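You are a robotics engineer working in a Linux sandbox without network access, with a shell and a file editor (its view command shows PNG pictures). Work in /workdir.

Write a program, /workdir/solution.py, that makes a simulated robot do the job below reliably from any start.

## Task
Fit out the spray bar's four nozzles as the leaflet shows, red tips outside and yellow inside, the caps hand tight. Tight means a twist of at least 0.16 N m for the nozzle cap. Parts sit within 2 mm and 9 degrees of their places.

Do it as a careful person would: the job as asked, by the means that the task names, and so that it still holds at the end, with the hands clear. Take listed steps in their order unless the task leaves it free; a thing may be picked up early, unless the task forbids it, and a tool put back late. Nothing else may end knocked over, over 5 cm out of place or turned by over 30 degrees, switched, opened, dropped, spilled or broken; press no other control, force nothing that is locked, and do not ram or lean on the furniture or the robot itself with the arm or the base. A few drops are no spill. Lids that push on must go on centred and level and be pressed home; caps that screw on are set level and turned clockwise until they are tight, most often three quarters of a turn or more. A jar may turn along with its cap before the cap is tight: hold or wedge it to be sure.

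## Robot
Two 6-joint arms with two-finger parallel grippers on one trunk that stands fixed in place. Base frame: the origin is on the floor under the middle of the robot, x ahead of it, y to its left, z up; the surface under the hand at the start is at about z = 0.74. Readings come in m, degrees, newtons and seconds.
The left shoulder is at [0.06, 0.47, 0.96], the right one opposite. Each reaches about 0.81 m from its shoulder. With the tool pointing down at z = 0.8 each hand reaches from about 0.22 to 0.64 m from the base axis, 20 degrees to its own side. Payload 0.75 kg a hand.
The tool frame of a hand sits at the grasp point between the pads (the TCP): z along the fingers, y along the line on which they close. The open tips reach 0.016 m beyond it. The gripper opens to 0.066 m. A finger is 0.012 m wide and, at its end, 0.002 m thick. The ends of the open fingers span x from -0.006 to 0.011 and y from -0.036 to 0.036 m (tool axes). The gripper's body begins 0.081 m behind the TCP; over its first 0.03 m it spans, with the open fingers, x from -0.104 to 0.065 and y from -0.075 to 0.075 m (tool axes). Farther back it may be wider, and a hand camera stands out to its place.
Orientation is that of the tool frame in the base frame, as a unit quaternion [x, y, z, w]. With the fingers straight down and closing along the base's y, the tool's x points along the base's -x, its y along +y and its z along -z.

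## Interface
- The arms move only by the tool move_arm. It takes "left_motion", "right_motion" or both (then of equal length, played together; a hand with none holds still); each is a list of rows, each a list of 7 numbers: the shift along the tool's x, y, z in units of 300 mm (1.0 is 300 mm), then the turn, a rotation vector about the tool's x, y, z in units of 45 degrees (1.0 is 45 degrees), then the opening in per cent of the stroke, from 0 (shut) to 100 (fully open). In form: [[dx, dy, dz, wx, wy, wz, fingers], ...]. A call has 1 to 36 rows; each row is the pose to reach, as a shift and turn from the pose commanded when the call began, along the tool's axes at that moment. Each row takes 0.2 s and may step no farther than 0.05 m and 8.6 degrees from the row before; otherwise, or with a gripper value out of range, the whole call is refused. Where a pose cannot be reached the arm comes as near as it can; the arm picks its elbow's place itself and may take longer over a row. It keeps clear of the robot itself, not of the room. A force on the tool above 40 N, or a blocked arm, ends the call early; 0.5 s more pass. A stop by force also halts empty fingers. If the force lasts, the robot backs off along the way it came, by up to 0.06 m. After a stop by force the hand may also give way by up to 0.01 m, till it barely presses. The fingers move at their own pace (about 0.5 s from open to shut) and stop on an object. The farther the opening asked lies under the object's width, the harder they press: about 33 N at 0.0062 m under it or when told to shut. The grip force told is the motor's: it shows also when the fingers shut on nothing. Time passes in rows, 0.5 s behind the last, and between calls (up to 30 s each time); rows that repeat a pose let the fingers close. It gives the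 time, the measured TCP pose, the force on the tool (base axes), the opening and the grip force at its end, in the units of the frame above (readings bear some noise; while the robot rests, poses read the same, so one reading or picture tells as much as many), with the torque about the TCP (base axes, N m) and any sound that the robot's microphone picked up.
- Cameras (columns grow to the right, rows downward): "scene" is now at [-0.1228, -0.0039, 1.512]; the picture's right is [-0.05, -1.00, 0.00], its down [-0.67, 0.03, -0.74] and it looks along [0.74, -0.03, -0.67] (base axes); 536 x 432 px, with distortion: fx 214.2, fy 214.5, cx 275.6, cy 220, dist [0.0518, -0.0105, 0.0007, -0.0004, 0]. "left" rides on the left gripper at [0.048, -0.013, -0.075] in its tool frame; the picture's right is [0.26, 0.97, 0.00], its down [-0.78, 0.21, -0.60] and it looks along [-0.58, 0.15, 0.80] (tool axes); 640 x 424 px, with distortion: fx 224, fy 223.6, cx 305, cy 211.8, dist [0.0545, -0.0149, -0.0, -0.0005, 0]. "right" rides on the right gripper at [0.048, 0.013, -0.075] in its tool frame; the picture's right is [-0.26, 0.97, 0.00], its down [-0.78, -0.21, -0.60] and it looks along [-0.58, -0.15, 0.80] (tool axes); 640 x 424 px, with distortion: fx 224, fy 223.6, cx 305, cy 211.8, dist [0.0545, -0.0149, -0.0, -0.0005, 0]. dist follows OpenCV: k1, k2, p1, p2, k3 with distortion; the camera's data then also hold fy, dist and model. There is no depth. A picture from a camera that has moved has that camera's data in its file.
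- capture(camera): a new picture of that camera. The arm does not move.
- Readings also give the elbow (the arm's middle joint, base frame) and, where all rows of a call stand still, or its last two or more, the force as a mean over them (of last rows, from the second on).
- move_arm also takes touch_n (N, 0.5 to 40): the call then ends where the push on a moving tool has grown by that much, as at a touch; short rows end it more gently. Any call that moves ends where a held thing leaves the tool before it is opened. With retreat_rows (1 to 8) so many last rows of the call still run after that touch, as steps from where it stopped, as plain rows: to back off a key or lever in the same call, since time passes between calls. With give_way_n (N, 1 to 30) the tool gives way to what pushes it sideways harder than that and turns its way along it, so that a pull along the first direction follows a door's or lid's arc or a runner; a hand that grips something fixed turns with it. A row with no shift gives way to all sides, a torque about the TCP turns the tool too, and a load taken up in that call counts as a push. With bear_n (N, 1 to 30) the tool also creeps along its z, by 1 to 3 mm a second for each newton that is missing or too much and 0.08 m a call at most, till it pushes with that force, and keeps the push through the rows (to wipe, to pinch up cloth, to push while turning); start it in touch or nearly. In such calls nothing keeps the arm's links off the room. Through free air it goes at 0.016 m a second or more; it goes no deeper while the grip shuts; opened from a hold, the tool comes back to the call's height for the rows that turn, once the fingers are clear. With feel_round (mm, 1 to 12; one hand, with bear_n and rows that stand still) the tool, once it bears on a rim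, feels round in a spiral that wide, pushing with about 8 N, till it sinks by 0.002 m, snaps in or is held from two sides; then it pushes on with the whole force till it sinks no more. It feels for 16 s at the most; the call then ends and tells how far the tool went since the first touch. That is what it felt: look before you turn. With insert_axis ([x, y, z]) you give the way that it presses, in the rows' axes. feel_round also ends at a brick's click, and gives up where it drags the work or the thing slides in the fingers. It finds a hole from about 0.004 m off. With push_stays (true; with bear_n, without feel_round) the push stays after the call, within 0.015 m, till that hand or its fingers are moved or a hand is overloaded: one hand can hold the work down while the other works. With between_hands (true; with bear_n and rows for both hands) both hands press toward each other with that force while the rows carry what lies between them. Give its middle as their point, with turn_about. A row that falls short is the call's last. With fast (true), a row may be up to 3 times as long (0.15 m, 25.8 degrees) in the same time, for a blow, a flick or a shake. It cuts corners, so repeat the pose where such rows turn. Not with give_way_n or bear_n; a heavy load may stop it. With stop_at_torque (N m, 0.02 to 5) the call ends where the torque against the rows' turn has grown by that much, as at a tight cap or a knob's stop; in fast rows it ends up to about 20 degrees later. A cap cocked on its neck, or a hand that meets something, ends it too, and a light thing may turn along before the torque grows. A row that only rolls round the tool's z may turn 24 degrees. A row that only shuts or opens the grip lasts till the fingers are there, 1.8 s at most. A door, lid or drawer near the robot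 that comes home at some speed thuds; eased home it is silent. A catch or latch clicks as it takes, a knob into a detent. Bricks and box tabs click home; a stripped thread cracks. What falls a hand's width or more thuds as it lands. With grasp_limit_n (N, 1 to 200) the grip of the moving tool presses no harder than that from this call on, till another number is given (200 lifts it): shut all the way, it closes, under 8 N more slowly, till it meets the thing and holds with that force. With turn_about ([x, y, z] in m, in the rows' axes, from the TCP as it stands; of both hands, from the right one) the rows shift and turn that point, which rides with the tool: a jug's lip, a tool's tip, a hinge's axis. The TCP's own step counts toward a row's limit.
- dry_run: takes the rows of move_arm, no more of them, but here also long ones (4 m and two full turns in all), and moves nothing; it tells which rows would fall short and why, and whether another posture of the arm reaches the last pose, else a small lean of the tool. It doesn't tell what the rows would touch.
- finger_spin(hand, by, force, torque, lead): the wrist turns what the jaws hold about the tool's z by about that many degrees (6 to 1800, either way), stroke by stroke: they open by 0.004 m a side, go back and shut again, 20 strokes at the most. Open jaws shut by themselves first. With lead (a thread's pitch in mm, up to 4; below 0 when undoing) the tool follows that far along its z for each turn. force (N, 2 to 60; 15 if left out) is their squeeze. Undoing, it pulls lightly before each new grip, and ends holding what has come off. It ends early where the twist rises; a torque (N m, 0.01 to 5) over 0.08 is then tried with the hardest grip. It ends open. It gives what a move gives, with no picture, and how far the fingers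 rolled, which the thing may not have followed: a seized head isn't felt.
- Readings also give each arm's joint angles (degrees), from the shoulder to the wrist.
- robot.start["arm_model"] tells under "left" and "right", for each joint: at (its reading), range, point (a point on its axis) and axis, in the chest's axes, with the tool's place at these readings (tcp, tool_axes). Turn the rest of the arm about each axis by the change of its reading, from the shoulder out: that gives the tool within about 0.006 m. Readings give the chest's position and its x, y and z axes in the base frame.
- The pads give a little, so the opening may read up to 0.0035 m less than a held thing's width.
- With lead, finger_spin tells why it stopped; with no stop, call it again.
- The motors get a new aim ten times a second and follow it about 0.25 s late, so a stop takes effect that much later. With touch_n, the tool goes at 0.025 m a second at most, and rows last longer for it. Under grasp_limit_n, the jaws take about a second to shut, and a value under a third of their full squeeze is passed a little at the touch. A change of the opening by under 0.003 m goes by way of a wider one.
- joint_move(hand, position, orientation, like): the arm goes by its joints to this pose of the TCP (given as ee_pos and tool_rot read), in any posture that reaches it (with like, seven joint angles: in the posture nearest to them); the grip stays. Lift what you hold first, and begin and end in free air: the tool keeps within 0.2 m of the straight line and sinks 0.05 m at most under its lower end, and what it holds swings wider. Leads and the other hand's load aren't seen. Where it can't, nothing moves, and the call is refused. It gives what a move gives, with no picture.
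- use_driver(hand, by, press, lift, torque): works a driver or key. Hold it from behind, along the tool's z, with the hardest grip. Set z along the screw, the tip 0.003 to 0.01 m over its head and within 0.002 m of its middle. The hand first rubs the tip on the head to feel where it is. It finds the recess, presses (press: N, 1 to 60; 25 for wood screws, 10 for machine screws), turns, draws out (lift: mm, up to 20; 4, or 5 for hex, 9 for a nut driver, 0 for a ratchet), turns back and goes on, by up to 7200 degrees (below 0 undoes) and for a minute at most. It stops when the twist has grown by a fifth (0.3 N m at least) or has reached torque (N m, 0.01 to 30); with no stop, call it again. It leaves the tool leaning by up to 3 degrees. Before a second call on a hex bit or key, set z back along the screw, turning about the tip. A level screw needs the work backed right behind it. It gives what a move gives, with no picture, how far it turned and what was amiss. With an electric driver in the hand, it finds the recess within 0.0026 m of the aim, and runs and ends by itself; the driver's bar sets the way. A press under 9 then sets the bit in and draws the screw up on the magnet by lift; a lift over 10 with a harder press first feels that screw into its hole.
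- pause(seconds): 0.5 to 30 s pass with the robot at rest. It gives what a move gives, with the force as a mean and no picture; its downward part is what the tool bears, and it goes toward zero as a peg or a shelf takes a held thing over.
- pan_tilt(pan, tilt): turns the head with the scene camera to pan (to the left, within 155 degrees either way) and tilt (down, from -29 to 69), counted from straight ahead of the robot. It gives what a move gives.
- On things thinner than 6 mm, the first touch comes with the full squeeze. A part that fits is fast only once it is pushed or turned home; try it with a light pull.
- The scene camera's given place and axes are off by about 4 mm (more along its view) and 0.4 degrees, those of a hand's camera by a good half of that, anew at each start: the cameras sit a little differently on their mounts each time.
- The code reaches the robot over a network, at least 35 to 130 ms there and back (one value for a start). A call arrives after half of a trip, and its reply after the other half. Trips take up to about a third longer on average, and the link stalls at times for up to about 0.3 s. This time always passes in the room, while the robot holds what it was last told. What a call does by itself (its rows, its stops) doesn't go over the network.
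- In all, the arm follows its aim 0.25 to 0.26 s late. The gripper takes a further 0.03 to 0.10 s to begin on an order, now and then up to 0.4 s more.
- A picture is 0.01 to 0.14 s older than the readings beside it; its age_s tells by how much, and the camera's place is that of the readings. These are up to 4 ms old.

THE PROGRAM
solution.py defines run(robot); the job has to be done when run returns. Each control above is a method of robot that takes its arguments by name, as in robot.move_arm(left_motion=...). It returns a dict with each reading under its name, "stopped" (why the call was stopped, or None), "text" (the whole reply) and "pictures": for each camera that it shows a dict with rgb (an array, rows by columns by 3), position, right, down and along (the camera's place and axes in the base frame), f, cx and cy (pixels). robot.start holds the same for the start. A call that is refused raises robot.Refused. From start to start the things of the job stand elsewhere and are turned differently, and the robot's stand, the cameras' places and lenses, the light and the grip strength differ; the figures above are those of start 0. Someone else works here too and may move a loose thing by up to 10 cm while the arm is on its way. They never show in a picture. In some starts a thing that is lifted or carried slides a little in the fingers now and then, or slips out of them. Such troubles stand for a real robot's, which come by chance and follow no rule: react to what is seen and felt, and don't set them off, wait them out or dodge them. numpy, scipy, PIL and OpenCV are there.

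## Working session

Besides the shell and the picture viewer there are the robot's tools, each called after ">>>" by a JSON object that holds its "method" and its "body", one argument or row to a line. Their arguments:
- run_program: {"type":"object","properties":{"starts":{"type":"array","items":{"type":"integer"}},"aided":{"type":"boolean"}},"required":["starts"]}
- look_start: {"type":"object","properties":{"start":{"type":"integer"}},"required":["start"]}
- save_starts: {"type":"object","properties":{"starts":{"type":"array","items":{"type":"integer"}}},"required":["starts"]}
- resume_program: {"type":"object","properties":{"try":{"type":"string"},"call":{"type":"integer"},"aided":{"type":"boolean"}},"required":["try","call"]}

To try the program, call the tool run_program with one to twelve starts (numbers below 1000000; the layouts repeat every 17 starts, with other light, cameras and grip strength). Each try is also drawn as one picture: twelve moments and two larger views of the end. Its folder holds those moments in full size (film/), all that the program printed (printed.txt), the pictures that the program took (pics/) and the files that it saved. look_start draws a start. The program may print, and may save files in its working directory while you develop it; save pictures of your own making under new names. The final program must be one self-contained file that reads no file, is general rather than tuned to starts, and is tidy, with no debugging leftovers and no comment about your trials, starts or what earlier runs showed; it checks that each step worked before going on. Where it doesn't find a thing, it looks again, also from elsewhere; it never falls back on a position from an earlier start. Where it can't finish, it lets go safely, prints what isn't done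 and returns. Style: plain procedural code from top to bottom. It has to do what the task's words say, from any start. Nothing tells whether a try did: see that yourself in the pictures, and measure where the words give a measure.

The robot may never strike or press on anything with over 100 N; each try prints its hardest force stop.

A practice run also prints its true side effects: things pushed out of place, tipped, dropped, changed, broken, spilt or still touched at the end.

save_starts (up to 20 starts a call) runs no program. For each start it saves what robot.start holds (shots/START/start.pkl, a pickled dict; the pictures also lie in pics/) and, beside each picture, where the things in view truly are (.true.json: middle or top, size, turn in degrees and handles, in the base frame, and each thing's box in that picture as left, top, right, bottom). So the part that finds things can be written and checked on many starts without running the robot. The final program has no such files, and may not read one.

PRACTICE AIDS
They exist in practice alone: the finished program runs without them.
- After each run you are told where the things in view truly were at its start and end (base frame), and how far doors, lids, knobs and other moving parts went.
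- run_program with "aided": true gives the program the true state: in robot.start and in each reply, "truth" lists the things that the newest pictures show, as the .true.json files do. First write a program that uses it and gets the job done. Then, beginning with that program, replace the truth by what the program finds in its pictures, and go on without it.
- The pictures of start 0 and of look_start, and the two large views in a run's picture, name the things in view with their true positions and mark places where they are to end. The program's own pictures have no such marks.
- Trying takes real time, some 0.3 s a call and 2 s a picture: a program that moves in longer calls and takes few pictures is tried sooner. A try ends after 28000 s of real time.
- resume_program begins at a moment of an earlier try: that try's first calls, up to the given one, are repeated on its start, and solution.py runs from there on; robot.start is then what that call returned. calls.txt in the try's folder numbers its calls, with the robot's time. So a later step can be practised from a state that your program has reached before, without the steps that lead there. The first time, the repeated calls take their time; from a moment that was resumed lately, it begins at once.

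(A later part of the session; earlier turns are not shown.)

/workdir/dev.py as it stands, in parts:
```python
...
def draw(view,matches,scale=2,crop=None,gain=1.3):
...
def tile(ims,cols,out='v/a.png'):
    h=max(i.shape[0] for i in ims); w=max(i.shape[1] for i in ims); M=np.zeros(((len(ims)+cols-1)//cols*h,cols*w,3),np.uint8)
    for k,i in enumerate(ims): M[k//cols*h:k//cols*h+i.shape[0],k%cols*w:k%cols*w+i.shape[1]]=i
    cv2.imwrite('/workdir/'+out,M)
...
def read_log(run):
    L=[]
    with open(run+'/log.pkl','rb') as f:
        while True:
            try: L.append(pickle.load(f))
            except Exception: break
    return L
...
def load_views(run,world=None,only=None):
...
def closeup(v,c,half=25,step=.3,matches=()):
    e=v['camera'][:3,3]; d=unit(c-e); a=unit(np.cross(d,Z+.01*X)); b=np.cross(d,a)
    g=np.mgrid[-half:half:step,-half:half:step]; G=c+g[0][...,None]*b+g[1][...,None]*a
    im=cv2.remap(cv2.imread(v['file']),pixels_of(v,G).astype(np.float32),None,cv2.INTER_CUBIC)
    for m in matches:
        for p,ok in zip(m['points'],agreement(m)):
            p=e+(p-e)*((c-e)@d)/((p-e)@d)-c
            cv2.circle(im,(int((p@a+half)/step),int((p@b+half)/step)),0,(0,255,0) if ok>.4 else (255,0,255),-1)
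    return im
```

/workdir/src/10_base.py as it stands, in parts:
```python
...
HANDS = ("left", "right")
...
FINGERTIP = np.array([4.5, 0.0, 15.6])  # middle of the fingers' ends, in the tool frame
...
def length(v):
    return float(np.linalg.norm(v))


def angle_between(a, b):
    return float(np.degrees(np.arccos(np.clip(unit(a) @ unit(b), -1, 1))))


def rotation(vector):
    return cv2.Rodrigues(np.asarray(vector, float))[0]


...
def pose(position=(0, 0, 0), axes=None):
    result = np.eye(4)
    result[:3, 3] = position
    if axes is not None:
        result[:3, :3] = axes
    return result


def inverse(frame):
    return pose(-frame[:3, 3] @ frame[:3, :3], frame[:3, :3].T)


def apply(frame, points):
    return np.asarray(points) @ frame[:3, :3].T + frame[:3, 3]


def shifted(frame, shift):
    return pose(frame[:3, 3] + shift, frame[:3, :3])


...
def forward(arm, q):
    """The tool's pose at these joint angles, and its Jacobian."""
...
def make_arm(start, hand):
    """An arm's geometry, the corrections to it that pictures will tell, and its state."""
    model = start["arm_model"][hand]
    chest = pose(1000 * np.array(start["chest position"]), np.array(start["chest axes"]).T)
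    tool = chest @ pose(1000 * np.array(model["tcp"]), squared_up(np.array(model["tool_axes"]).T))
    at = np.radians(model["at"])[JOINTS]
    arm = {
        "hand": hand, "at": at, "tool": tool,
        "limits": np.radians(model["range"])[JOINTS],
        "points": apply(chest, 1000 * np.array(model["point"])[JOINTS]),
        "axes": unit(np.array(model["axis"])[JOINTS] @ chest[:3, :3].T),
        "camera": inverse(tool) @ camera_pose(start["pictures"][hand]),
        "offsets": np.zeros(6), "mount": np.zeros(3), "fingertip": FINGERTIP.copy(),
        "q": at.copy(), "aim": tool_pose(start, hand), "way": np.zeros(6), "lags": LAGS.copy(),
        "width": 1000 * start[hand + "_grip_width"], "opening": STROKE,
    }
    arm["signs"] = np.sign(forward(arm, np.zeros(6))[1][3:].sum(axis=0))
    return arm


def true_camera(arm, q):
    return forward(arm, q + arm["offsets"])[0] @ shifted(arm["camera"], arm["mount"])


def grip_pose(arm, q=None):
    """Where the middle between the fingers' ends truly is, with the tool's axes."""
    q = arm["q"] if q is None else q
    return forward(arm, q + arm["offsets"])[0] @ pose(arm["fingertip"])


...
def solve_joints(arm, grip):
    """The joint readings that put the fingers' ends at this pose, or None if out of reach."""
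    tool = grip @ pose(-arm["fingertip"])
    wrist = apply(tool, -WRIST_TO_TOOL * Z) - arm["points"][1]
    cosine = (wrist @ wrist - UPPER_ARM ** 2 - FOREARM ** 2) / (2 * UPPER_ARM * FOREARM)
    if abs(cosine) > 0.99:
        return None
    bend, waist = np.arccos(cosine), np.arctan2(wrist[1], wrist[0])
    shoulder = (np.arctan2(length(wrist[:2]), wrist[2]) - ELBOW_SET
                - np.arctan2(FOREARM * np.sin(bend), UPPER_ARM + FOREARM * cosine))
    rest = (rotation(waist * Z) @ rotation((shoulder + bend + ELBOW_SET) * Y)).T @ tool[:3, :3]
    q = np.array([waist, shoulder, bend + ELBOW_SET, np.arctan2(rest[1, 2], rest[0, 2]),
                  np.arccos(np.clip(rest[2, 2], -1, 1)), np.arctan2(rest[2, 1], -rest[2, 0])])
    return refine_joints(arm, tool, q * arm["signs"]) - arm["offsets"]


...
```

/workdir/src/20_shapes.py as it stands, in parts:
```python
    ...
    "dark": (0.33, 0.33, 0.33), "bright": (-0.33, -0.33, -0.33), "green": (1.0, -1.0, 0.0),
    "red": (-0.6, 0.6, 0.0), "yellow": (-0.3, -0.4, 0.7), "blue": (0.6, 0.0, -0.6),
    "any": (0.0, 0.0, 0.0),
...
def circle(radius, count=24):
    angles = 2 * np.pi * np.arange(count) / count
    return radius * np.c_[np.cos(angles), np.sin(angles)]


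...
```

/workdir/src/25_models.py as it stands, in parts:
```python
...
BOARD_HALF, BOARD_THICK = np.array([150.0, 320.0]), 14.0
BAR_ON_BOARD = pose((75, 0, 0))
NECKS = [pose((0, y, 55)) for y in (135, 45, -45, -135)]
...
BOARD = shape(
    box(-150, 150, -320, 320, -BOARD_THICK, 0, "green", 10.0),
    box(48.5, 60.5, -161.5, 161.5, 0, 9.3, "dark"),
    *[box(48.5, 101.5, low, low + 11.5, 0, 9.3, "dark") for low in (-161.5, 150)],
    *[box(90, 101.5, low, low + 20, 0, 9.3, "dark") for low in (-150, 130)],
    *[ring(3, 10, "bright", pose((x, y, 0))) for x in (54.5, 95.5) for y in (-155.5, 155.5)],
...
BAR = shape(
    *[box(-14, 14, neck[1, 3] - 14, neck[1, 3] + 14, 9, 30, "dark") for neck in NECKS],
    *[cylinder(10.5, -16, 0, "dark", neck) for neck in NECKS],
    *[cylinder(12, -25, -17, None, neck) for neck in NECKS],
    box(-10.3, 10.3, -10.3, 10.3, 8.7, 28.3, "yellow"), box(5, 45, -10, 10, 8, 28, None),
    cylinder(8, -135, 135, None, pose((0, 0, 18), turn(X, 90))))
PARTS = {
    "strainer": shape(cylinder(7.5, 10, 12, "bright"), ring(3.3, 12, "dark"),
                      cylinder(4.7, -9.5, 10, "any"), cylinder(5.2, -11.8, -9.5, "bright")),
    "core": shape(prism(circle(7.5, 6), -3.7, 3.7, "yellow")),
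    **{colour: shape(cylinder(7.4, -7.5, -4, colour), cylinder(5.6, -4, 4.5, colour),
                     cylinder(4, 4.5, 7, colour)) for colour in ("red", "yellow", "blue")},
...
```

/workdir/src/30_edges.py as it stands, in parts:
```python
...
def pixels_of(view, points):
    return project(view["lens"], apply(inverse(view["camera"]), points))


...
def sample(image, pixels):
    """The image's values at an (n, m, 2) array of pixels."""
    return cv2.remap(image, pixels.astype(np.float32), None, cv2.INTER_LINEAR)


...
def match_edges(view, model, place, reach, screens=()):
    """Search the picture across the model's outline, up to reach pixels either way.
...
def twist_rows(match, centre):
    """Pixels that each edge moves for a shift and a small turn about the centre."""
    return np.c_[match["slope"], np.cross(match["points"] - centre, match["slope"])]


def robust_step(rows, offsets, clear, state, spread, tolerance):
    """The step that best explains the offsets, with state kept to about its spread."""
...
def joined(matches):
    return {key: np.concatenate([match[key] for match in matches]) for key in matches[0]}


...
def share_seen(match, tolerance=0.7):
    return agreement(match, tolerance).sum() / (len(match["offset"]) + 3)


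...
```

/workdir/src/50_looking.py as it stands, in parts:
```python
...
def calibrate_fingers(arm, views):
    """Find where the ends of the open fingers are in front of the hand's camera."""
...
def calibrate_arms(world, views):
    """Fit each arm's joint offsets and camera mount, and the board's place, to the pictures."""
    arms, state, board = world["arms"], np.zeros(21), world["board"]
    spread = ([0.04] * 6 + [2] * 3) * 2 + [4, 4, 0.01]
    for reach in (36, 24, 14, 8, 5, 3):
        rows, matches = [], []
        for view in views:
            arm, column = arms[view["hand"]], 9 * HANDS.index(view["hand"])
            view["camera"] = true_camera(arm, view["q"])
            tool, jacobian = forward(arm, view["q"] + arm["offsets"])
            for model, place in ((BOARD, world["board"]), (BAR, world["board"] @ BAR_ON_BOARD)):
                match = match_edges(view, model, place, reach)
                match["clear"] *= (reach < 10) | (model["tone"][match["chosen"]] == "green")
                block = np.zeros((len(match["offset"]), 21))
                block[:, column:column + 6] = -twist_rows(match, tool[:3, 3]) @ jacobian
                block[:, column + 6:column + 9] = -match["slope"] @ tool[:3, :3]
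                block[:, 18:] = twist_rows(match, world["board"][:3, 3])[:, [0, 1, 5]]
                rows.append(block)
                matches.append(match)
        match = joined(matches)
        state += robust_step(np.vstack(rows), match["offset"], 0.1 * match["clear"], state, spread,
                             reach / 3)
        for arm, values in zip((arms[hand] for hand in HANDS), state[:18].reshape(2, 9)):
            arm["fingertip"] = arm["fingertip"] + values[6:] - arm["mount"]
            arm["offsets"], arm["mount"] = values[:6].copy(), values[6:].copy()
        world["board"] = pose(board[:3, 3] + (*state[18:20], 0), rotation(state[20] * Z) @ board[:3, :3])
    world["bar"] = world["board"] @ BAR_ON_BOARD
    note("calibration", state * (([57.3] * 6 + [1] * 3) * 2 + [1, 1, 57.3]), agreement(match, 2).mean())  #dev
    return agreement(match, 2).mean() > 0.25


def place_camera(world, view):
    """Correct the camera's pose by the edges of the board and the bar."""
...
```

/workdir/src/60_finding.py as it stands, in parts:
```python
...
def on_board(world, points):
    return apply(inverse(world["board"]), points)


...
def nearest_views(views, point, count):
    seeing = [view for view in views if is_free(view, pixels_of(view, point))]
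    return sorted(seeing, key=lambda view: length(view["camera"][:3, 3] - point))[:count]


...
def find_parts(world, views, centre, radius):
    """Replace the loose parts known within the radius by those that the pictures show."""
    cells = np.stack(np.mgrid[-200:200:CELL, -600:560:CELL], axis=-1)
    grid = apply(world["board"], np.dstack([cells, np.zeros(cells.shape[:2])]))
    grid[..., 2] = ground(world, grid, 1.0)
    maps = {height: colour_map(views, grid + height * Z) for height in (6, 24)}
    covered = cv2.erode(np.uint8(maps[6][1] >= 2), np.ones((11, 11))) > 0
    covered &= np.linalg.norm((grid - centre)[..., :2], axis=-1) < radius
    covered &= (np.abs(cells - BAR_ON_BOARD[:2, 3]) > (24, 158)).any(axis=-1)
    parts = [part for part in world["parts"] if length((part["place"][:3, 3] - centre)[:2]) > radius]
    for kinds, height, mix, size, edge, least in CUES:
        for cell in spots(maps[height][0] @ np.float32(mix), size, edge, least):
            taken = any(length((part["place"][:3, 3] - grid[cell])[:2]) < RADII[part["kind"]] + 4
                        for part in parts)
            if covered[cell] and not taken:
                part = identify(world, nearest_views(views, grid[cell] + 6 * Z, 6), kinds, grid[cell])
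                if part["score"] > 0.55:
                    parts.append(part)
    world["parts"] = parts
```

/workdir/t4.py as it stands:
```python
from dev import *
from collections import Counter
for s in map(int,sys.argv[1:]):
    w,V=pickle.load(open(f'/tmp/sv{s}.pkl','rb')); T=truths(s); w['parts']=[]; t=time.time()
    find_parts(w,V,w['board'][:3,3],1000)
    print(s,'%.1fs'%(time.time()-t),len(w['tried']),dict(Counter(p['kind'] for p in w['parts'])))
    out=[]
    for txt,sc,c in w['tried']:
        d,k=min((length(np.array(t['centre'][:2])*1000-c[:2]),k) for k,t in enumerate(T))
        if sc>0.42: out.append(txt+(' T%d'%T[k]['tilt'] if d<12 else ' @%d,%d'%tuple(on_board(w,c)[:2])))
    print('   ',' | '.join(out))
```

```bash
cd /workdir; sed -i 's/part\["score"\] > 0.55/part["score"] > 0.45/' src/60_finding.py; cat >> t4.py <<'EOF'
    pickle.dump(w['parts'],open(f'/tmp/parts{s}.pkl','wb'))
EOF
(python3 t4.py 18 20 22 27 > /tmp/a.txt &  python3 t4.py 21 23 32 19 > /tmp/b.txt; wait); head -4 /tmp/a.txt; head -4 /tmp/b.txt
cat > t6.py <<'EOF'
from dev import *
for s in (18,19,20,21,22,23,27,32):
    w,V=pickle.load(open(f'/tmp/sv{s}.pkl','rb')); out=[]
    for p in pickle.load(open(f'/tmp/parts{s}.pkl','rb')):
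        if p['kind'] not in('yellow','core'): continue
        c=p['place'][:3,3]; pts=c+np.c_[np.vstack([circle(1.5,6),circle(3.5,12)]),np.zeros(18)]
        C=np.vstack([sample(v['smooth'],pixels_of(v,pts)[None])[0] for v in nearest_views(V,c,8)]).astype(float)
        ok=C[:,0]<250
        out.append('%s %.2f(%d)'%(p['kind'][0],np.median(((C[:,0]-C[:,1])/(C[:,0]-C[:,2]+1))),ok.sum()))
    print(s,*sorted(out))
EOF
python3 t6.py
```

```text
18 44.4s 79 {'red': 3, 'blue': 2, 'yellow': 1, 'core': 5, 'cap': 4, 'strainer': 4}
    red 0.92 t0 T0 | red 0.93 t1 T0 | red 0.47 t24 @10,-483 | red 0.44 t162 @-32,-477 | blu 0.91 t1 T0 | blu 0.92 t1 @-15,-244 | yel 0.86 t0/cor 0.71 t5 T0 | yel 0.59 t3/cor 0.60 t29 T0 | yel 0.61 t22/cor 0.87 t2 T0 | yel 0.69 t179/cor 0.79 t5 T0 | yel 0.84 t174/cor 0.88 t12 T0 | yel 0.49 t8/cor 0.70 t3 T0 | cap 0.79 t0 T0 | cap 0.64 t0 T0 | cap 0.64 t1 T0 | cap 0.74 t38 T37 | str 0.77 t0 T0 | str 0.71 t1 T0 | str 0.78 t0 T0 | str 0.72 t1 T0
20 36.8s 71 {'red': 2, 'blue': 2, 'yellow': 2, 'core': 4, 'cap': 4, 'strainer': 5}
    red 0.89 t1 @-18,-28 | red 0.67 t0 T0 | blu 0.86 t0 @-15,-59 | blu 0.88 t2 T0 | yel 0.77 t2/cor 0.67 t18 T0 | yel 0.85 t3/cor 0.71 t10 T0 | yel 0.52 t34/cor 0.87 t6 T0 | yel 0.61 t23/cor 0.85 t6 T0 | yel 0.56 t17/cor 0.77 t3 T0 | yel 0.53 t172/cor 0.65 t3 T0 | cap 0.83 t0 T0 | cap 0.76 t0 T0 | cap 0.74 t179 T180 | cap 0.66 t1 T0 | str 0.73 t1 T0 | str 0.74 t0 T0 | str 0.70 t2 T0 | str 0.71 t1 T0 | str 0.42 t144 @-12,70 | str 0.46 t117 @-53,-486
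21 31.7s 60 {'red': 2, 'blue': 2, 'yellow': 2, 'core': 4, 'cap': 5, 'strainer': 6}
    red 0.91 t3 T0 | red 0.86 t2 @-26,-379 | blu 0.89 t1 T0 | blu 0.88 t2 @-17,-242 | yel 0.79 t3/cor 0.57 t2 T0 | yel 0.85 t2/cor 0.76 t4 T0 | yel 0.62 t10/cor 0.89 t2 T0 | yel 0.73 t176/cor 0.89 t1 T0 | yel 0.62 t174/cor 0.69 t3 T0 | yel 0.64 t167/cor 0.79 t4 T0 | cap 0.45 t124 @83,-475 | cap 0.45 t86 @84,-494 | cap 0.62 t0 T0 | cap 0.68 t0 T0 | cap 0.57 t89 T90 | cap 0.66 t1 T0 | cap 0.45 t90 @-3,-490 | str 0.74 t0 T0 | str 0.71 t1 T0 | str 0.68 t1 T0 | str 0.47 t149 @-20,76 | str 0.46 t143 @-20,132 | str 0.43 t144 @-12,184 | str 0.55 t85 T83
23 36.7s 63 {'red': 2, 'blue': 2, 'yellow': 2, 'core': 4, 'cap': 5, 'strainer': 4}
    red 0.81 t4 T0 | red 0.79 t0 T0 | red 0.45 t22 @8,-483 | blu 0.86 t1 @-15,-59 | blu 0.90 t1 @-15,-244 | yel 0.87 t1/cor 0.72 t9 T0 | yel 0.88 t1/cor 0.75 t2 T0 | yel 0.73 t168/cor 0.78 t7 T0 | yel 0.71 t149/cor 0.83 t33 T37 | yel 0.46 t18/cor 0.70 t10 T0 | yel 0.41 t165/cor 0.56 t13 T0 | cap 0.68 t90 T90 | cap 0.66 t0 T0 | cap 0.58 t1 T0 | cap 0.65 t0 T0 | cap 0.49 t87 @-53,-487 | str 0.65 t1 T0 | str 0.66 t1 T0 | str 0.62 t0 T0 | str 0.66 t2 T0
18 c 0.26(135) c 0.28(121) c 0.32(105) c 0.32(119) c 0.33(130) y 0.18(114)
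19 c 0.26(128) c 0.27(122) c 0.28(102) c 0.28(112) y 0.10(72) y 0.13(90)
20 c 0.26(119) c 0.26(129) c 0.26(74) c nan(130) y 0.10(101) y 0.13(129)
21 c 0.31(144) c 0.32(108) c 0.32(144) c 0.32(144) y 0.24(144) y 0.25(143)
22 c 0.25(80) c 0.32(131) c 0.36(144) c 0.37(126) y 0.22(108) y 0.23(144)
23 c 0.24(102) c 0.29(115) c 0.29(144) c 0.30(98) y 0.16(117) y 0.17(131)
27 c 0.30(120) c 0.30(136) c 0.30(98) c 0.31(114) y 0.13(135) y 0.14(114)
32 c 0.28(133) c 0.29(133) c 0.30(138) c 0.30(144) y 0.21(131) y 0.23(141)/workdir/t6.py:9: RuntimeWarning: divide by zero encountered in divide
  out.append('%s %.2f(%d)'%(p['kind'][0],np.median(((C[:,0]-C[:,1])/(C[:,0]-C[:,2]+1))),ok.sum()))
/workdir/t6.py:9: RuntimeWarning: invalid value encountered in divide
  out.append('%s %.2f(%d)'%(p['kind'][0],np.median(((C[:,0]-C[:,1])/(C[:,0]-C[:,2]+1))),ok.sum()))
```

```bash
cd /workdir; cat > t5.py <<'EOF'
from dev import *
ims=[]
for s in (18,32,23,22):
  w,V=pickle.load(open(f'/tmp/sv{s}.pkl','rb'))
  for part in pickle.load(open(f'/tmp/parts{s}.pkl','rb')):
    kind=part['kind']
    if kind not in('yellow','core') or part['score']>0.61: continue
    p=part['place'][:3,3]; U=nearest_views(V,p,8)
    ms=[match_edges(v,PARTS[kind],part['place'],2) for v in U]
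    print(s,kind,part['score'],p,[(v['hand'][0],int(length(v['camera'][:3,3]-p)),int(angle_between(v['camera'][:3,3]-p,Z))) for v,m in zip(U,ms)])
    ims+=[closeup(v,p,15,.16,[m]) for v,m in zip(U,ms)]+[np.zeros((5,5,3),np.uint8)]*(8-len(U))
tile(ims,8)
EOF
sed -i 's|int((p@b+half)/step)),0,|int((p@b+half)/step)),1,|' dev.py; python3 t5.py
```

```text
18 core 0.6024729132451492 [ 316.59 -347.64  754.77] [('r', 221, 10), ('r', 238, 24), ('r', 257, 20), ('r', 259, 21), ('r', 277, 41), ('r', 279, 40), ('r', 307, 38), ('r', 328, 50)]
32 yellow 0.5823968686566404 [ 286.25 -164.3   748.65] [('r', 213, 5), ('r', 252, 28), ('r', 265, 24), ('r', 278, 39), ('r', 291, 34), ('l', 292, 43), ('r', 292, 43), ('l', 320, 48)]
32 core 0.5501180621957303 [377.58  68.52 758.33] [('l', 207, 11), ('l', 227, 27), ('r', 233, 27), ('l', 244, 31), ('l', 245, 33), ('l', 249, 33), ('r', 250, 36), ('l', 275, 40)]
32 core 0.5284151557119042 [298.71  35.02 749.59] [('l', 211, 5), ('r', 223, 19), ('l', 238, 27), ('l', 246, 30), ('r', 250, 30), ('r', 283, 41), ('l', 289, 41), ('r', 321, 47)]
23 core 0.5624401676293564 [307.25 186.44 757.01] [('l', 217, 15), ('l', 228, 22), ('l', 228, 23), ('l', 249, 20), ('l', 266, 29), ('l', 273, 41), ('l', 275, 40), ('r', 298, 46)]
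```

View /workdir/v/a.png

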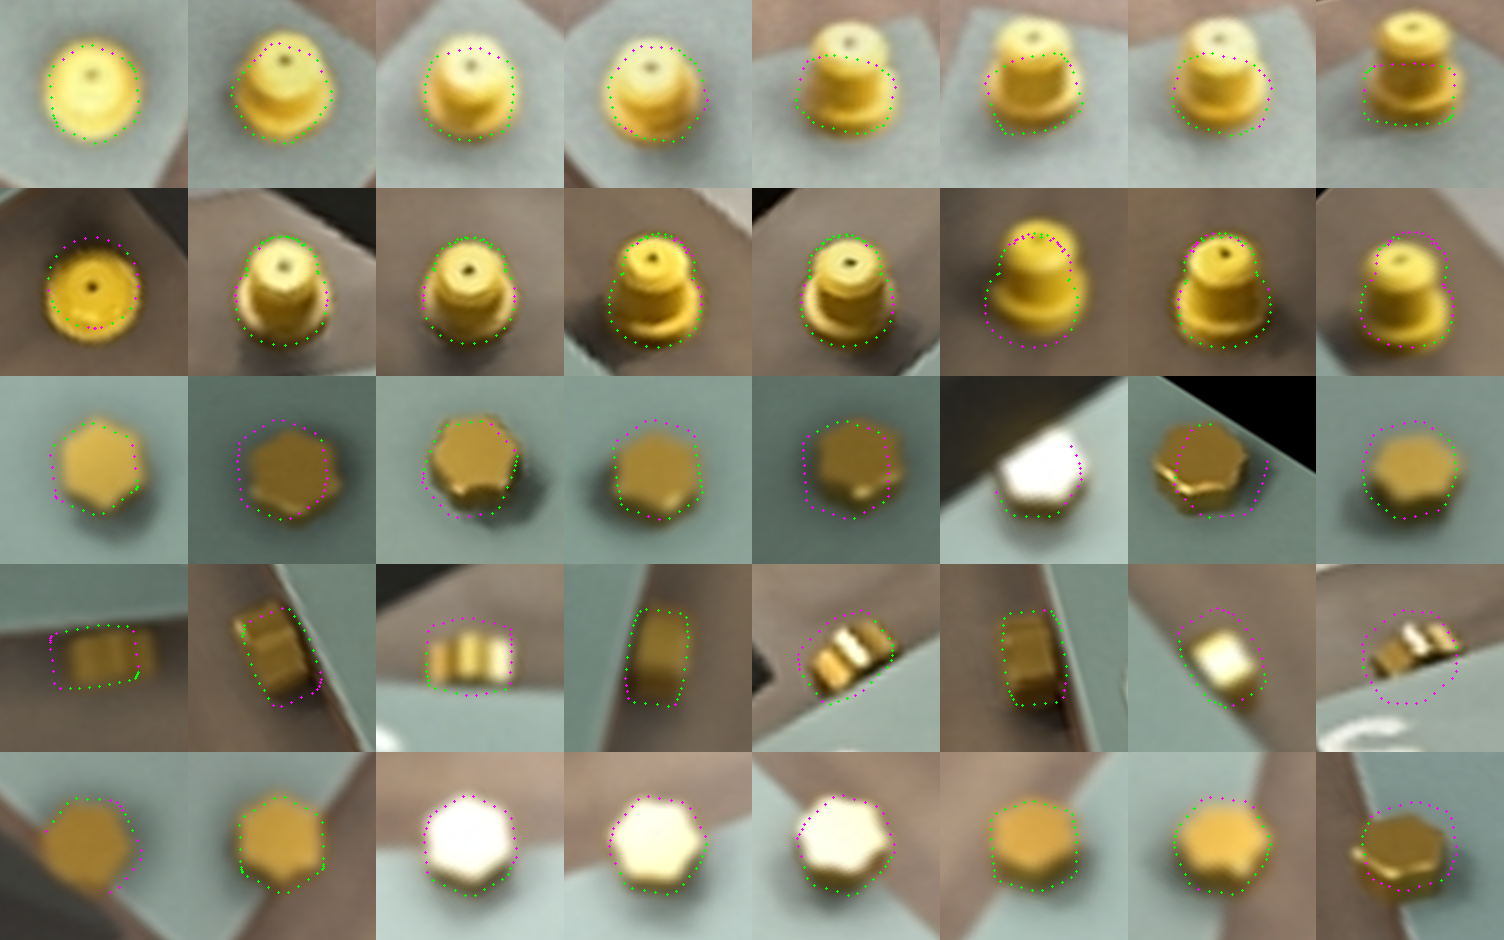

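```bash
cd /workdir; cat > t6.py <<'EOF'
from dev import *
w,V=pickle.load(open(f'/tmp/sv32.pkl','rb')); ims=[]
for v in V[:13]: print(v['n'],v['fit'][0],round(v['fit'][1]),on_board(w,v['camera'][:3,3]).round())
for v in nearest_views(V,np.array([298.7,35,749]),4):
    v['rgb']=cv2.imread(v['file'])[...,::-1]; print(v['n'],v['fit'])
    ims.append(draw(v,[match_edges(v,BOARD,w['board'],3),match_edges(v,BAR,w['bar'],3)],1.2))
tile(ims,2)
EOF
python3 t6.py
```

```text
1 [-0.55 -0.   -0.07  0.01  0.08 -0.06] 27 [-177.   74.  207.]
2 [-0.36  0.66  0.35  0.12  0.03  0.  ] 39 [-180.  194.  208.]
3 [ 0.39  2.62 -0.26  0.24  0.02  0.35] 166 [-191.  311.  210.]
4 [-0.22 -0.    0.05 -0.01  0.02 -0.02] 17 [-179.  407.  210.]
5 [ 0.4   0.   -0.05  0.   -0.08  0.03] 10 [-48. 449. 240.]
6 [ 0.02  0.59  0.26  0.07 -0.11 -0.08] 168 [-52. 327. 241.]
7 [-0.37  0.51  0.69  0.01 -0.05 -0.18] 369 [-53. 209. 240.]
8 [ 0.53  0.15 -0.08 -0.03 -0.04 -0.05] 178 [ 47. 486. 214.]
9 [ 0.47  0.97  0.82 -0.02 -0.02 -0.08] 196 [ 53. 353. 214.]
10 [ 0.22  0.11  0.13 -0.06 -0.04 -0.25] 258 [ 57. 222. 215.]
11 [ 0.29  0.13  0.21 -0.04  0.02 -0.3 ] 237 [ 59. 101. 212.]
12 [-0.18  0.58 -0.23 -0.02  0.09 -0.27] 163 [-47.  79. 207.]
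13 [ 0.2   0.12 -0.32 -0.    0.01 -0.12] 143 [-49. 229. 213.]
1 (array([-0.55, -0.  , -0.07,  0.01,  0.08, -0.06]), np.float64(26.750788845025212))
14 (array([-1.32,  0.15,  0.03,  0.06,  0.17,  0.08]), np.float64(39.53748636281408))
12 (array([-0.18,  0.58, -0.23, -0.02,  0.09, -0.27]), np.float64(163.4977668704965))
2 (array([-0.36,  0.66,  0.35,  0.12,  0.03,  0.  ]), np.float64(38.95942285475114))
```

View /workdir/v/a.png

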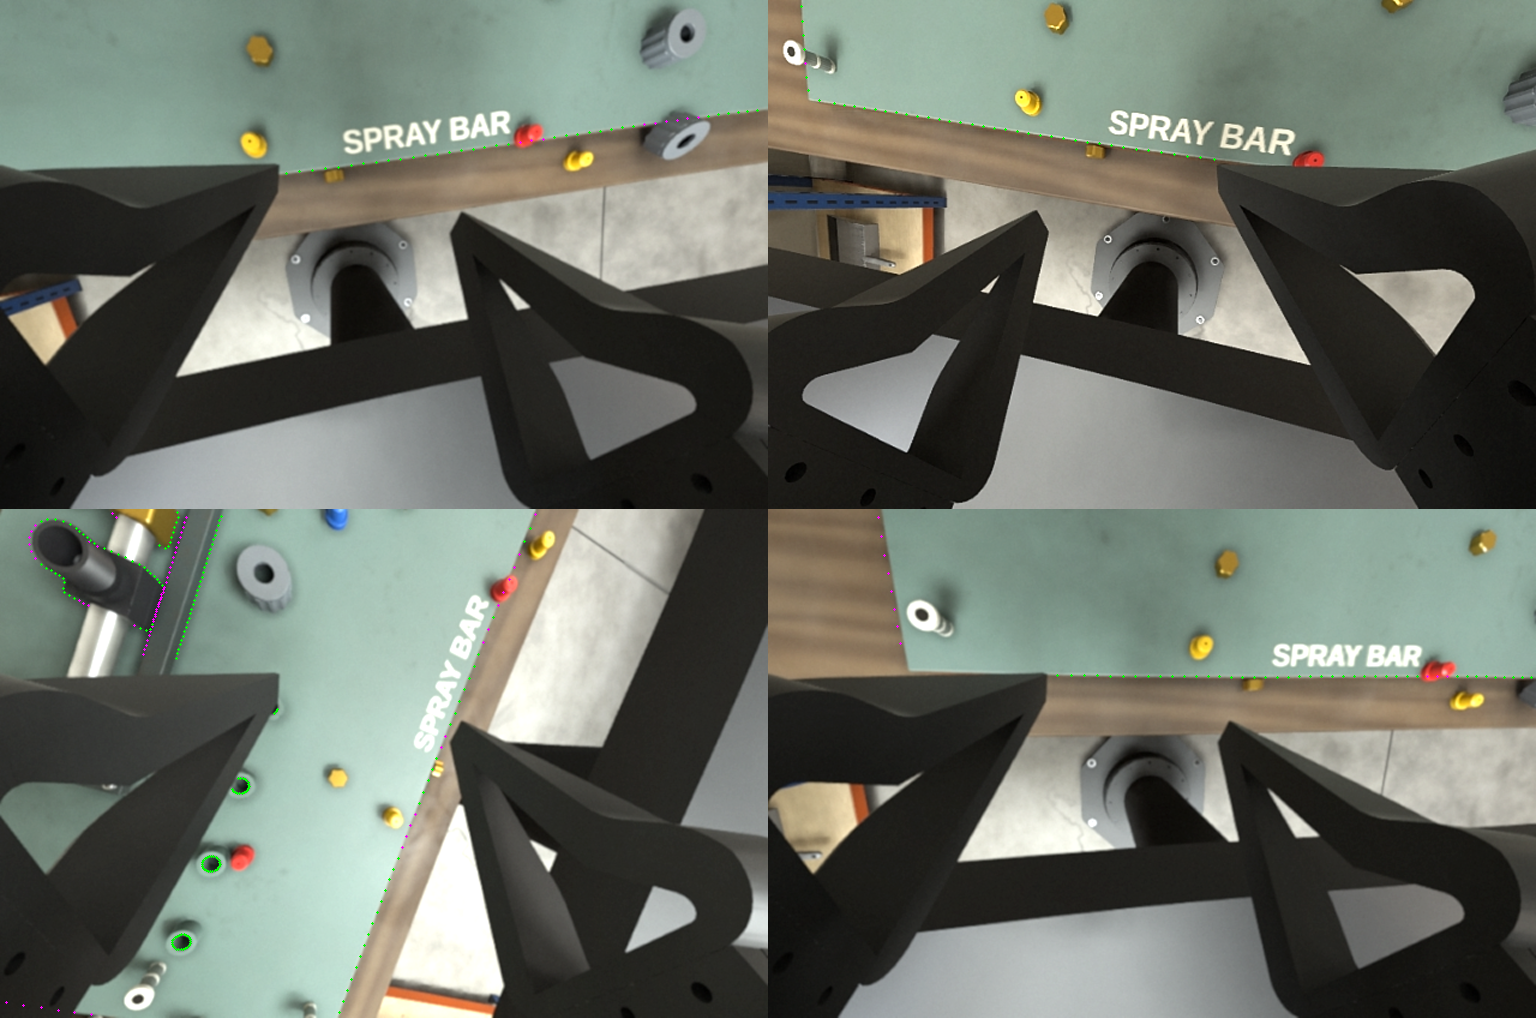

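```bash
cd /workdir; cat > t6.py <<'EOF'
from dev import *
for s in (18,19,20,21,22,23,27,32):
  w,V=pickle.load(open(f'/tmp/sv{s}.pkl','rb')); L={e['n']:e for e in read_log(f'runs/021_start{s}') if e['kind']=='look'}
  for h,a in w['arms'].items():
    res=[]
    for use in (0,1):
      st=np.zeros(15+3)
      for reach in (6,4,3):
        rows=[];ms=[]
        for v in V:
            if v['hand']!=h: continue
            way=np.sign(L[v['n']]['way']); q=v['q']+a['offsets']+st[:6]+way*st[9:15]
            tool,J=forward(a,q); v['camera']=tool@shifted(a['camera'],a['mount']+st[6:9])
            for model,place in ((BOARD,w['board']),(BAR,w['bar']@pose((st[15],st[16],0),rotation(st[17]*Z)))):
                m=match_edges(v,model,place,reach); r=-twist_rows(m,tool[:3,3])@J
                rows.append(np.c_[r,-m['slope']@tool[:3,:3],r*way,twist_rows(m,place[:3,3])[:,[0,1,5]]*(model is BAR)]); ms.append(m)
        m=joined(ms); R=np.vstack(rows); d=robust_step(R,m['offset'],.1*m['clear'],st,[.04]*6+[2]*3+[.004*use+1e-7]*6+[1,1,.005],reach/3); st+=d; m['offset']=m['offset']-R@d
      res.append(share_seen(m))
    print(s,h,np.round(res,2),'lash',np.degrees(st[9:15]),'doff',np.degrees(st[:6]),'bar',st[15:17])
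EOF
python3 t6.py
```

```text
18 left [0.57 0.58] lash [-0.01  0.02  0.02 -0.01  0.   -0.05] doff [ 0.03  0.11 -0.03 -0.03 -0.01  0.06] bar [-0.69  0.3 ]
18 right [0.48 0.5 ] lash [-0.04 -0.03  0.02 -0.01  0.04  0.06] doff [ 0.09  0.16 -0.04 -0.09 -0.03  0.16] bar [-0.71 -0.21]
19 left [0.55 0.56] lash [-0.02  0.02  0.06  0.04  0.08  0.02] doff [ 0.1   0.01 -0.05 -0.14  0.02  0.16] bar [-0.48  0.19]
19 right [0.47 0.49] lash [-0.04  0.05  0.1  -0.03  0.11  0.01] doff [ 0.13  0.01 -0.11 -0.12  0.12  0.21] bar [-0.73  0.1 ]
20 left [0.53 0.53] lash [ 0.01  0.01  0.01 -0.    0.01 -0.04] doff [-0.01  0.2  -0.11 -0.    0.01 -0.02] bar [-0.57  0.24]
20 right [0.43 0.44] lash [-0.02 -0.03  0.03  0.01  0.1   0.04] doff [ 0.06  0.18 -0.14 -0.05  0.05  0.08] bar [-0.76  0.19]
21 left [0.57 0.58] lash [ 0.01 -0.01  0.01 -0.01  0.    0.  ] doff [ 0.    0.12 -0.04 -0.01 -0.02  0.01] bar [-0.79  0.26]
21 right [0.36 0.38] lash [ 0.02  0.11  0.13  0.06  0.03 -0.07] doff [ 0.04  0.27 -0.16 -0.07  0.05  0.11] bar [-0.34 -0.25]
22 left [0.45 0.47] lash [-0.01  0.02  0.11  0.04  0.15  0.04] doff [ 0.1   0.1  -0.13 -0.17  0.08  0.21] bar [-1.02  0.27]
22 right [0.41 0.43] lash [-0.02 -0.08 -0.    0.03  0.09  0.07] doff [-0.01  0.17 -0.03  0.05 -0.08 -0.04] bar [-0.95 -0.3 ]
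23 left [0.52 0.54] lash [-0.01  0.    0.05  0.04  0.06  0.05] doff [ 0.08  0.07 -0.03 -0.1  -0.02  0.1 ] bar [-0.64  0.19]
23 right [0.49 0.5 ] lash [-0.03 -0.03  0.02  0.06  0.07 -0.01] doff [ 0.17 -0.13  0.1  -0.19 -0.08  0.29] bar [-0.91  0.07]
27 left [0.56 0.57] lash [ 0.01  0.03  0.02  0.05 -0.01  0.02] doff [ 0.03  0.02  0.08 -0.03 -0.11  0.03] bar [-0.61  0.09]
27 right [0.45 0.51] lash [0.05 0.02 0.14 0.08 0.1  0.06] doff [-0.11 -0.14  0.04 -0.02  0.07 -0.18] bar [-0.71 -0.21]
32 left [0.46 0.48] lash [0.04 0.06 0.15 0.03 0.09 0.09] doff [-0.12 -0.   -0.23  0.04  0.43 -0.08] bar [-0.57  0.51]
32 right [0.48 0.5 ] lash [-0.01  0.06  0.12  0.04  0.11  0.08] doff [ 0.15  0.2  -0.07 -0.12 -0.09  0.15] bar [-0.85  0.16]
```

```bash
cd /workdir; cat > t6.py <<'EOF'
from dev import *
names={'none':[],'camrot':range(9,12),'base':range(12,15),'gain':range(15,21),'sag':range(21,24),'lash':range(24,30),'tool':range(30,33),'lens':range(33,36),'all':range(9,36)}
SP=np.array([.04]*6+[2]*3+[.005]*3+[3]*3+[.01]*6+[.02]*3+[.004]*6+[.003]*3+[.01,2,2])
for s in (21,22,32):
  w,V=pickle.load(open(f'/tmp/sv{s}.pkl','rb')); L={e['n']:e for e in read_log(f'runs/021_start{s}') if e['kind']=='look'}
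  for h,a in w['arms'].items():
    res=[]
    for name,use in names.items():
      st=np.zeros(36); sp=np.full(36,1e-7); sp[:9]=SP[:9]; sp[list(use)]=SP[list(use)]
      for reach in (8,5,3):
        rows=[];ms=[]
        for v in V:
            if v['hand']!=h: continue
            way=np.sign(L[v['n']]['way']); J=forward(a,v['q'])[1]; sag=np.zeros((6,3)); sag[[1,2,4],[0,1,2]]=J[2,[1,2,4]]/500
            q=v['q']+a['offsets']+st[:6]+way*st[24:30]+st[15:21]*v['q']+sag@st[21:24]
            tool,J=forward(a,q); tool=shifted(tool,st[12:15]); u=dict(v); u['camera']=tool@shifted(a['camera'],a['mount']+st[6:9])@pose(axes=rotation(st[9:12]))
            u['lens']=v['lens'].copy(); u['lens'][:2]*=1+st[33]; u['lens'][2:4]+=st[34:36]
            for model,place in ((BOARD,w['board']),(BAR,w['bar']@pose((-.7,0,0)))):
                m=match_edges(u,model,place,reach); r=-twist_rows(m,tool[:3,3])@J
                pc=apply(inverse(u['camera']),m['points']); sl=m['slope']@u['camera'][:3,:3]
                rows.append(np.c_[r,-m['slope']@tool[:3,:3],-twist_rows(m,u['camera'][:3,3])[:,3:]@u['camera'][:3,:3],-m['slope'],r*v['q'],r@sag,r*way,0*r[:,:3],(sl*pc)[:,:2].sum(1),sl[:,:2]*pc[:,2:]/224]); ms.append(m)
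        m=joined(ms); R=np.vstack(rows); d=robust_step(R,m['offset'],.1*m['clear'],st,sp,reach/3); st+=d; m['offset']=m['offset']-R@d
      res.append('%s %.2f'%(name,share_seen(m)))
    print(s,h,*res); print('   camrot',np.degrees(st[9:12]),'base',st[12:15],'gain%',100*st[15:21],'sag',np.degrees(st[21:24]),'lash',np.degrees(st[24:30]),'lens',st[33:]*(100,1,1))
EOF
python3 t6.py
```

```text
21 left none 0.57 camrot 0.58 base 0.58 gain 0.59 sag 0.57 lash 0.58 tool 0.57 lens 0.57 all 0.61
   camrot [-0.1   0.03  0.02] base [-0.84  1.45 -0.4 ] gain% [ 0.17  0.28  0.29 -0.34 -0.12  0.14] sag [-0.15  0.24  0.55] lash [-0.01  0.01  0.02 -0.04  0.05 -0.01] lens [-0.09  0.26  0.49]
21 right none 0.36 camrot 0.40 base 0.46 gain 0.42 sag 0.36 lash 0.38 tool 0.36 lens 0.38 all 0.50
   camrot [-0.06 -0.18 -0.15] base [ 2.82 -4.09  0.62] gain% [ 0.2   0.2   0.32  0.15 -0.02 -0.09] sag [-0.28  0.38 -0.05] lash [-0.01  0.06  0.09  0.    0.08  0.  ] lens [-0.46  0.07  0.24]
22 left none 0.45 camrot 0.45 base 0.46 gain 0.49 sag 0.46 lash 0.46 tool 0.45 lens 0.45 all 0.51
   camrot [0.01 0.06 0.07] base [-0.87  1.12  0.64] gain% [ 0.31 -0.04  0.3  -0.24 -0.03 -0.07] sag [ 0.04 -0.2   0.25] lash [-0.02  0.04  0.07 -0.01  0.12 -0.03] lens [-0.03 -0.37  0.06]
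22 right none 0.40 camrot 0.41 base 0.43 gain 0.43 sag 0.41 lash 0.43 tool 0.40 lens 0.41 all 0.48
   camrot [ 0.08 -0.1  -0.08] base [ 1.51 -2.05  0.95] gain% [-0.01  0.27  0.4   0.05  0.05 -0.23] sag [-0.52  0.3   0.27] lash [-0.05  0.01  0.03  0.03  0.11  0.06] lens [-0.17 -0.23 -0.73]
32 left none 0.45 camrot 0.47 base 0.54 gain 0.47 sag 0.46 lash 0.47 tool 0.45 lens 0.46 all 0.58
   camrot [-0.03  0.1   0.09] base [ 2.23  3.98 -0.94] gain% [ 0.29 -0.29  0.06 -0.45 -0.42 -0.03] sag [-0.24  0.15 -0.04] lash [-0.01  0.06  0.09 -0.    0.11 -0.04] lens [ 0.26 -0.2   0.2 ]
32 right none 0.48 camrot 0.48 base 0.50 gain 0.50 sag 0.48 lash 0.50 tool 0.48 lens 0.48 all 0.55
   camrot [ 0.1  -0.01 -0.01] base [-0.03 -2.77 -0.76] gain% [-0.24  0.13  0.15 -0.5  -0.06  0.08] sag [-0.38  0.66 -0.03] lash [-0.03  0.    0.07  0.06  0.09  0.1 ] lens [-0.09 -0.36 -0.78]
```

```bash
cd /workdir; python3 - <<'EOF'
def sub(f,*pairs):
    s=open(f).read()
    for a,b in pairs:
        assert s.count(a)==1,(f,a,s.count(a)); s=s.replace(a,b)
    open(f,'w').write(s)
sub('src/10_base.py',
('''"offsets": np.zeros(6), "mount": np.zeros(3), "fingertip": FINGERTIP.copy(),''','''"offsets": np.zeros(6), "mount": np.zeros(3), "base": np.zeros(3), "fingertip": FINGERTIP,'''),
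('''def true_camera(arm, q):
    return forward(arm, q + arm["offsets"])[0] @ shifted(arm["camera"], arm["mount"])''','''def true_tool(arm, q):
    return shifted(forward(arm, q + arm["offsets"])[0], arm["base"])


def true_camera(arm, q):
    return true_tool(arm, q) @ shifted(arm["camera"], arm["mount"])'''),
('''    q = arm["q"] if q is None else q
    return forward(arm, q + arm["offsets"])[0] @ pose(arm["fingertip"])''','''    return true_tool(arm, arm["q"] if q is None else q) @ pose(arm["fingertip"])'''),
('''    tool = grip @ pose(-arm["fingertip"])''','''    tool = shifted(grip, -arm["base"]) @ pose(-arm["fingertip"])'''))
sub('src/50_looking.py',
('''joint offsets and camera mount, and''','''joint offsets, camera mount and base, and'''),
('np.zeros(21), world','np.zeros(27), world'),
('([0.04] * 6 + [2] * 3) * 2','([0.04] * 6 + [2.5] * 6) * 2'),
('9 * HANDS.index','12 * HANDS.index'),
('''            tool, jacobian = forward(arm, view["q"] + arm["offsets"])
            for model''','''            tool, jacobian = true_tool(arm, view["q"]), forward(arm, view["q"] + arm["offsets"])[1]
            for model'''),
('"offset"]), 21))','"offset"]), 27))'),
('''                block[:, 18:] =''','''                block[:, column + 9:column + 12] = -match["slope"]
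                block[:, 24:] ='''),
('state[:18].reshape(2, 9)','state[:24].reshape(2, 12)'),
('+ values[6:] - arm','+ values[6:9] - arm'),
('''arm["offsets"], arm["mount"] = values[:6].copy(), values[6:].copy()''','''arm["offsets"], arm["mount"], arm["base"] = np.split(values.copy(), (6, 9))'''),
('(*state[18:20], 0), rotation(state[20] * Z)','(*state[24:26], 0), rotation(state[26] * Z)'),
('(36, 24, 14, 8, 5, 3)','(36, 24, 14, 9, 6, 4, 3)'))
sub('src/20_shapes.py',('"yellow": (-0.3, -0.4, 0.7)','"yellow": (-0.5, -0.35, 0.55)'))
sub('src/25_models.py',('BAR_ON_BOARD = pose((75, 0, 0))','BAR_ON_BOARD = pose((74.4, 0, 0))'))
open('dev.py','a').write('''
def sub(f,*pairs):
    s=open(f).read()
    for a,b in pairs:
        assert s.count(a)==1,(f,a,s.count(a)); s=s.replace(a,b)
    open(f,'w').write(s)
''')
open('ed.py','w').write('''
def sub(f,*pairs):
    s=open(f).read()
    for a,b in pairs:
        assert s.count(a)==1,(f,a,s.count(a)); s=s.replace(a,b)
    open(f,'w').write(s)
def redef(f,name,new):
    import re
    s=open(f).read(); a=s.index('def '+name+'('); m=re.search(r'\\n\\n\\n(?=\\S|$)',s[a:]); b=a+m.end() if m else len(s)
    open(f,'w').write(s[:a]+(new.strip('\\n')+'\\n\\n\\n' if new.strip() else '')+s[b:])
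''')
EOF
cat > t2.py <<'EOF'
from dev import *
for s in sys.argv[1:]:
    run=f'runs/021_start{s}'; w=pickle.load(open(run+'/w0.pkl','rb')); V=load_views(run)
    for v in V: v.pop('rgb')
    for h,a in w['arms'].items(): a['base']=np.zeros(3); calibrate_fingers(a,[v for v in V if v['hand']==h])
    calibrate_arms(w,V)
    for v in V: v['camera']=true_camera(w['arms'][v['hand']],v['q']); place_camera(w,v)
    print(s,w['board'][:3,3],np.std([v['fit'][0] for v in V],axis=0))
    pickle.dump((w,V),open(f'/tmp/sv{s}.pkl','wb'))
EOF
(python3 t2.py 18 20 22 27 > /tmp/a.txt &  python3 t2.py 21 23 32 19 > /tmp/b.txt; wait); cat /tmp/a.txt /tmp/b.txt | grep -v fingers
(python3 t4.py 18 22 27 > /tmp/a.txt &  python3 t4.py 21 23 32 > /tmp/b.txt; wait); cat /tmp/a.txt /tmp/b.txt
```

```text
18 34.5s 79 {'red': 3, 'blue': 2, 'yellow': 2, 'core': 4, 'cap': 4, 'strainer': 4}
    red 0.92 t0 T0 | red 0.93 t1 T0 | red 0.47 t24 @10,-483 | red 0.44 t162 @-32,-477 | blu 0.91 t1 T0 | blu 0.92 t1 @-15,-244 | yel 0.93 t0/cor 0.75 t6 T0 | yel 0.81 t1/cor 0.71 t29 T0 | yel 0.60 t18/cor 0.78 t8 T0 | yel 0.53 t178/cor 0.69 t17 T0 | yel 0.61 t16/cor 0.76 t9 T0 | yel 0.48 t173/cor 0.63 t9 T0 | cap 0.79 t0 T0 | cap 0.64 t0 T0 | cap 0.64 t1 T0 | cap 0.74 t38 T37 | str 0.77 t0 T0 | str 0.71 t1 T0 | str 0.78 t0 T0 | str 0.72 t1 T0
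22 36.8s 90 {'red': 2, 'blue': 2, 'core': 4, 'yellow': 2, 'cap': 4, 'strainer': 5}
    red 0.90 t1 T0 | red 0.89 t0 T0 | red 0.45 t12 @-59,-493 | blu 0.89 t0 @-15,-244 | blu 0.90 t0 T0 | yel 0.53 t173/cor 0.76 t7 T0 | yel 0.58 t19/cor 0.67 t4 T0 | yel 0.89 t1/cor 0.71 t16 @37,-313 | yel 0.85 t0/cor 0.65 t5 T0 | yel 0.50 t34/cor 0.62 t45 T40 | yel 0.55 t14/cor 0.65 t7 T0 | cap 0.79 t0 T0 | cap 0.62 t1 T0 | cap 0.60 t0 T0 | cap 0.58 t89 T90 | cap 0.45 t75 @-2,-492 | cap 0.42 t72 @-54,-489 | str 0.71 t0 T0 | str 0.69 t0 T0 | str 0.68 t0 T0 | str 0.65 t2 T0 | str 0.49 t85 @-50,-484
27 27.3s 61 {'red': 2, 'blue': 4, 'yellow': 2, 'core': 4, 'cap': 5, 'strainer': 4}
    red 0.89 t1 T0 | red 0.74 t3 T0 | blu 0.86 t1 @-15,-60 | blu 0.86 t1 @-15,-244 | blu 0.48 t29 @92,-504 | blu 0.45 t155 @85,-472 | yel 0.87 t0/cor 0.76 t8 T0 | yel 0.54 t20/cor 0.69 t7 T0 | yel 0.84 t0/cor 0.65 t37 T0 | yel 0.57 t27/cor 0.67 t9 T0 | yel 0.50 t29/cor 0.65 t9 T0 | yel 0.48 t23/cor 0.59 t5 T0 | cap 0.65 t0 T0 | cap 0.71 t1 T0 | cap 0.76 t0 T0 | cap 0.74 t41 T41 | cap 0.52 t81 @-51,-487 | str 0.66 t0 T0 | str 0.65 t3 T0 | str 0.43 t155 @-21,76 | str 0.44 t157 @-12,183 | str 0.65 t86 T83 | str 0.54 t83 T83
21 28.6s 60 {'red': 2, 'blue': 2, 'yellow': 2, 'core': 4, 'cap': 5, 'strainer': 6}
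    red 0.91 t3 T0 | red 0.86 t2 @-26,-379 | blu 0.89 t1 T0 | blu 0.88 t2 @-17,-242 | yel 0.84 t1/cor 0.61 t5 T0 | yel 0.91 t0/cor 0.78 t7 T0 | yel 0.56 t17/cor 0.71 t5 T0 | yel 0.52 t19/cor 0.68 t8 T0 | yel 0.47 t24/cor 0.59 t11 T0 | yel 0.58 t20/cor 0.75 t12 T0 | cap 0.45 t124 @83,-475 | cap 0.45 t86 @84,-494 | cap 0.62 t0 T0 | cap 0.68 t0 T0 | cap 0.57 t89 T90 | cap 0.66 t1 T0 | cap 0.45 t90 @-3,-490 | str 0.74 t0 T0 | str 0.71 t1 T0 | str 0.68 t1 T0 | str 0.47 t149 @-20,76 | str 0.46 t143 @-20,132 | str 0.43 t144 @-12,184 | str 0.55 t85 T83
23 26.3s 63 {'red': 2, 'blue': 2, 'yellow': 2, 'core': 4, 'cap': 5, 'strainer': 4}
    red 0.81 t4 T0 | red 0.79 t0 T0 | red 0.45 t22 @8,-483 | blu 0.86 t1 @-15,-59 | blu 0.90 t1 @-15,-244 | yel 0.92 t0/cor 0.74 t5 T0 | yel 0.91 t0/cor 0.77 t2 T0 | yel 0.53 t19/cor 0.61 t14 T0 | yel 0.60 t16/cor 0.74 t30 T37 | yel 0.45 t21/cor 0.54 t19 T0 | yel 0.42 t27/cor 0.50 t18 T0 | cap 0.68 t90 T90 | cap 0.66 t0 T0 | cap 0.58 t1 T0 | cap 0.65 t0 T0 | cap 0.49 t87 @-53,-487 | str 0.65 t1 T0 | str 0.66 t1 T0 | str 0.62 t0 T0 | str 0.66 t2 T0
32 34.2s 83 {'red': 3, 'blue': 2, 'yellow': 2, 'core': 4, 'cap': 4, 'strainer': 4}
    red 0.83 t1 T0 | red 0.76 t0 T0 | red 0.46 t17 @-63,-494 | blu 0.92 t2 @-15,-59 | blu 0.94 t1 @-15,-244 | yel 0.66 t1/cor 0.41 t16 T0 | yel 0.88 t1/cor 0.67 t3 T0 | yel 0.52 t22/cor 0.66 t5 T0 | yel 0.54 t16/cor 0.67 t6 T0 | yel 0.35 t28/cor 0.46 t14 T0 | yel 0.41 t43/cor 0.53 t87 T90 | cap 0.75 t179 T180 | cap 0.59 t0 T0 | cap 0.66 t0 T0 | cap 0.79 t36 T36 | str 0.67 t2 T0 | str 0.59 t2 T0 | str 0.65 t1 T0 | str 0.70 t1 T0 | str 0.43 t168 @-20,193 | str 0.42 t139 @-6,-495Traceback (most recent call last):
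  File "/workdir/t2.py", line 6, in <module>
    calibrate_arms(w,V)
    ~~~~~~~~~~~~~~^^^^^
  File "/workdir/src/50_looking.py", line 92, in calibrate_arms
    note("calibration", state * (([57.3] * 6 + [1] * 3) * 2 + [1, 1, 57.3]), agreement(match, 2).mean())  #dev
                        ~~~~~~^~~~~~~~~~~~~~~~~~~~~~~~~~~~~~~~~~~~~~~~~~~~~
ValueError: operands could not be broadcast together with shapes (27,) (21,) 
Traceback (most recent call last):
  File "/workdir/t2.py", line 6, in <module>
    calibrate_arms(w,V)
    ~~~~~~~~~~~~~~^^^^^
  File "/workdir/src/50_looking.py", line 92, in calibrate_arms
    note("calibration", state * (([57.3] * 6 + [1] * 3) * 2 + [1, 1, 57.3]), agreement(match, 2).mean())  #dev
                        ~~~~~~^~~~~~~~~~~~~~~~~~~~~~~~~~~~~~~~~~~~~~~~~~~~~
ValueError: operands could not be broadcast together with shapes (27,) (21,) 
```

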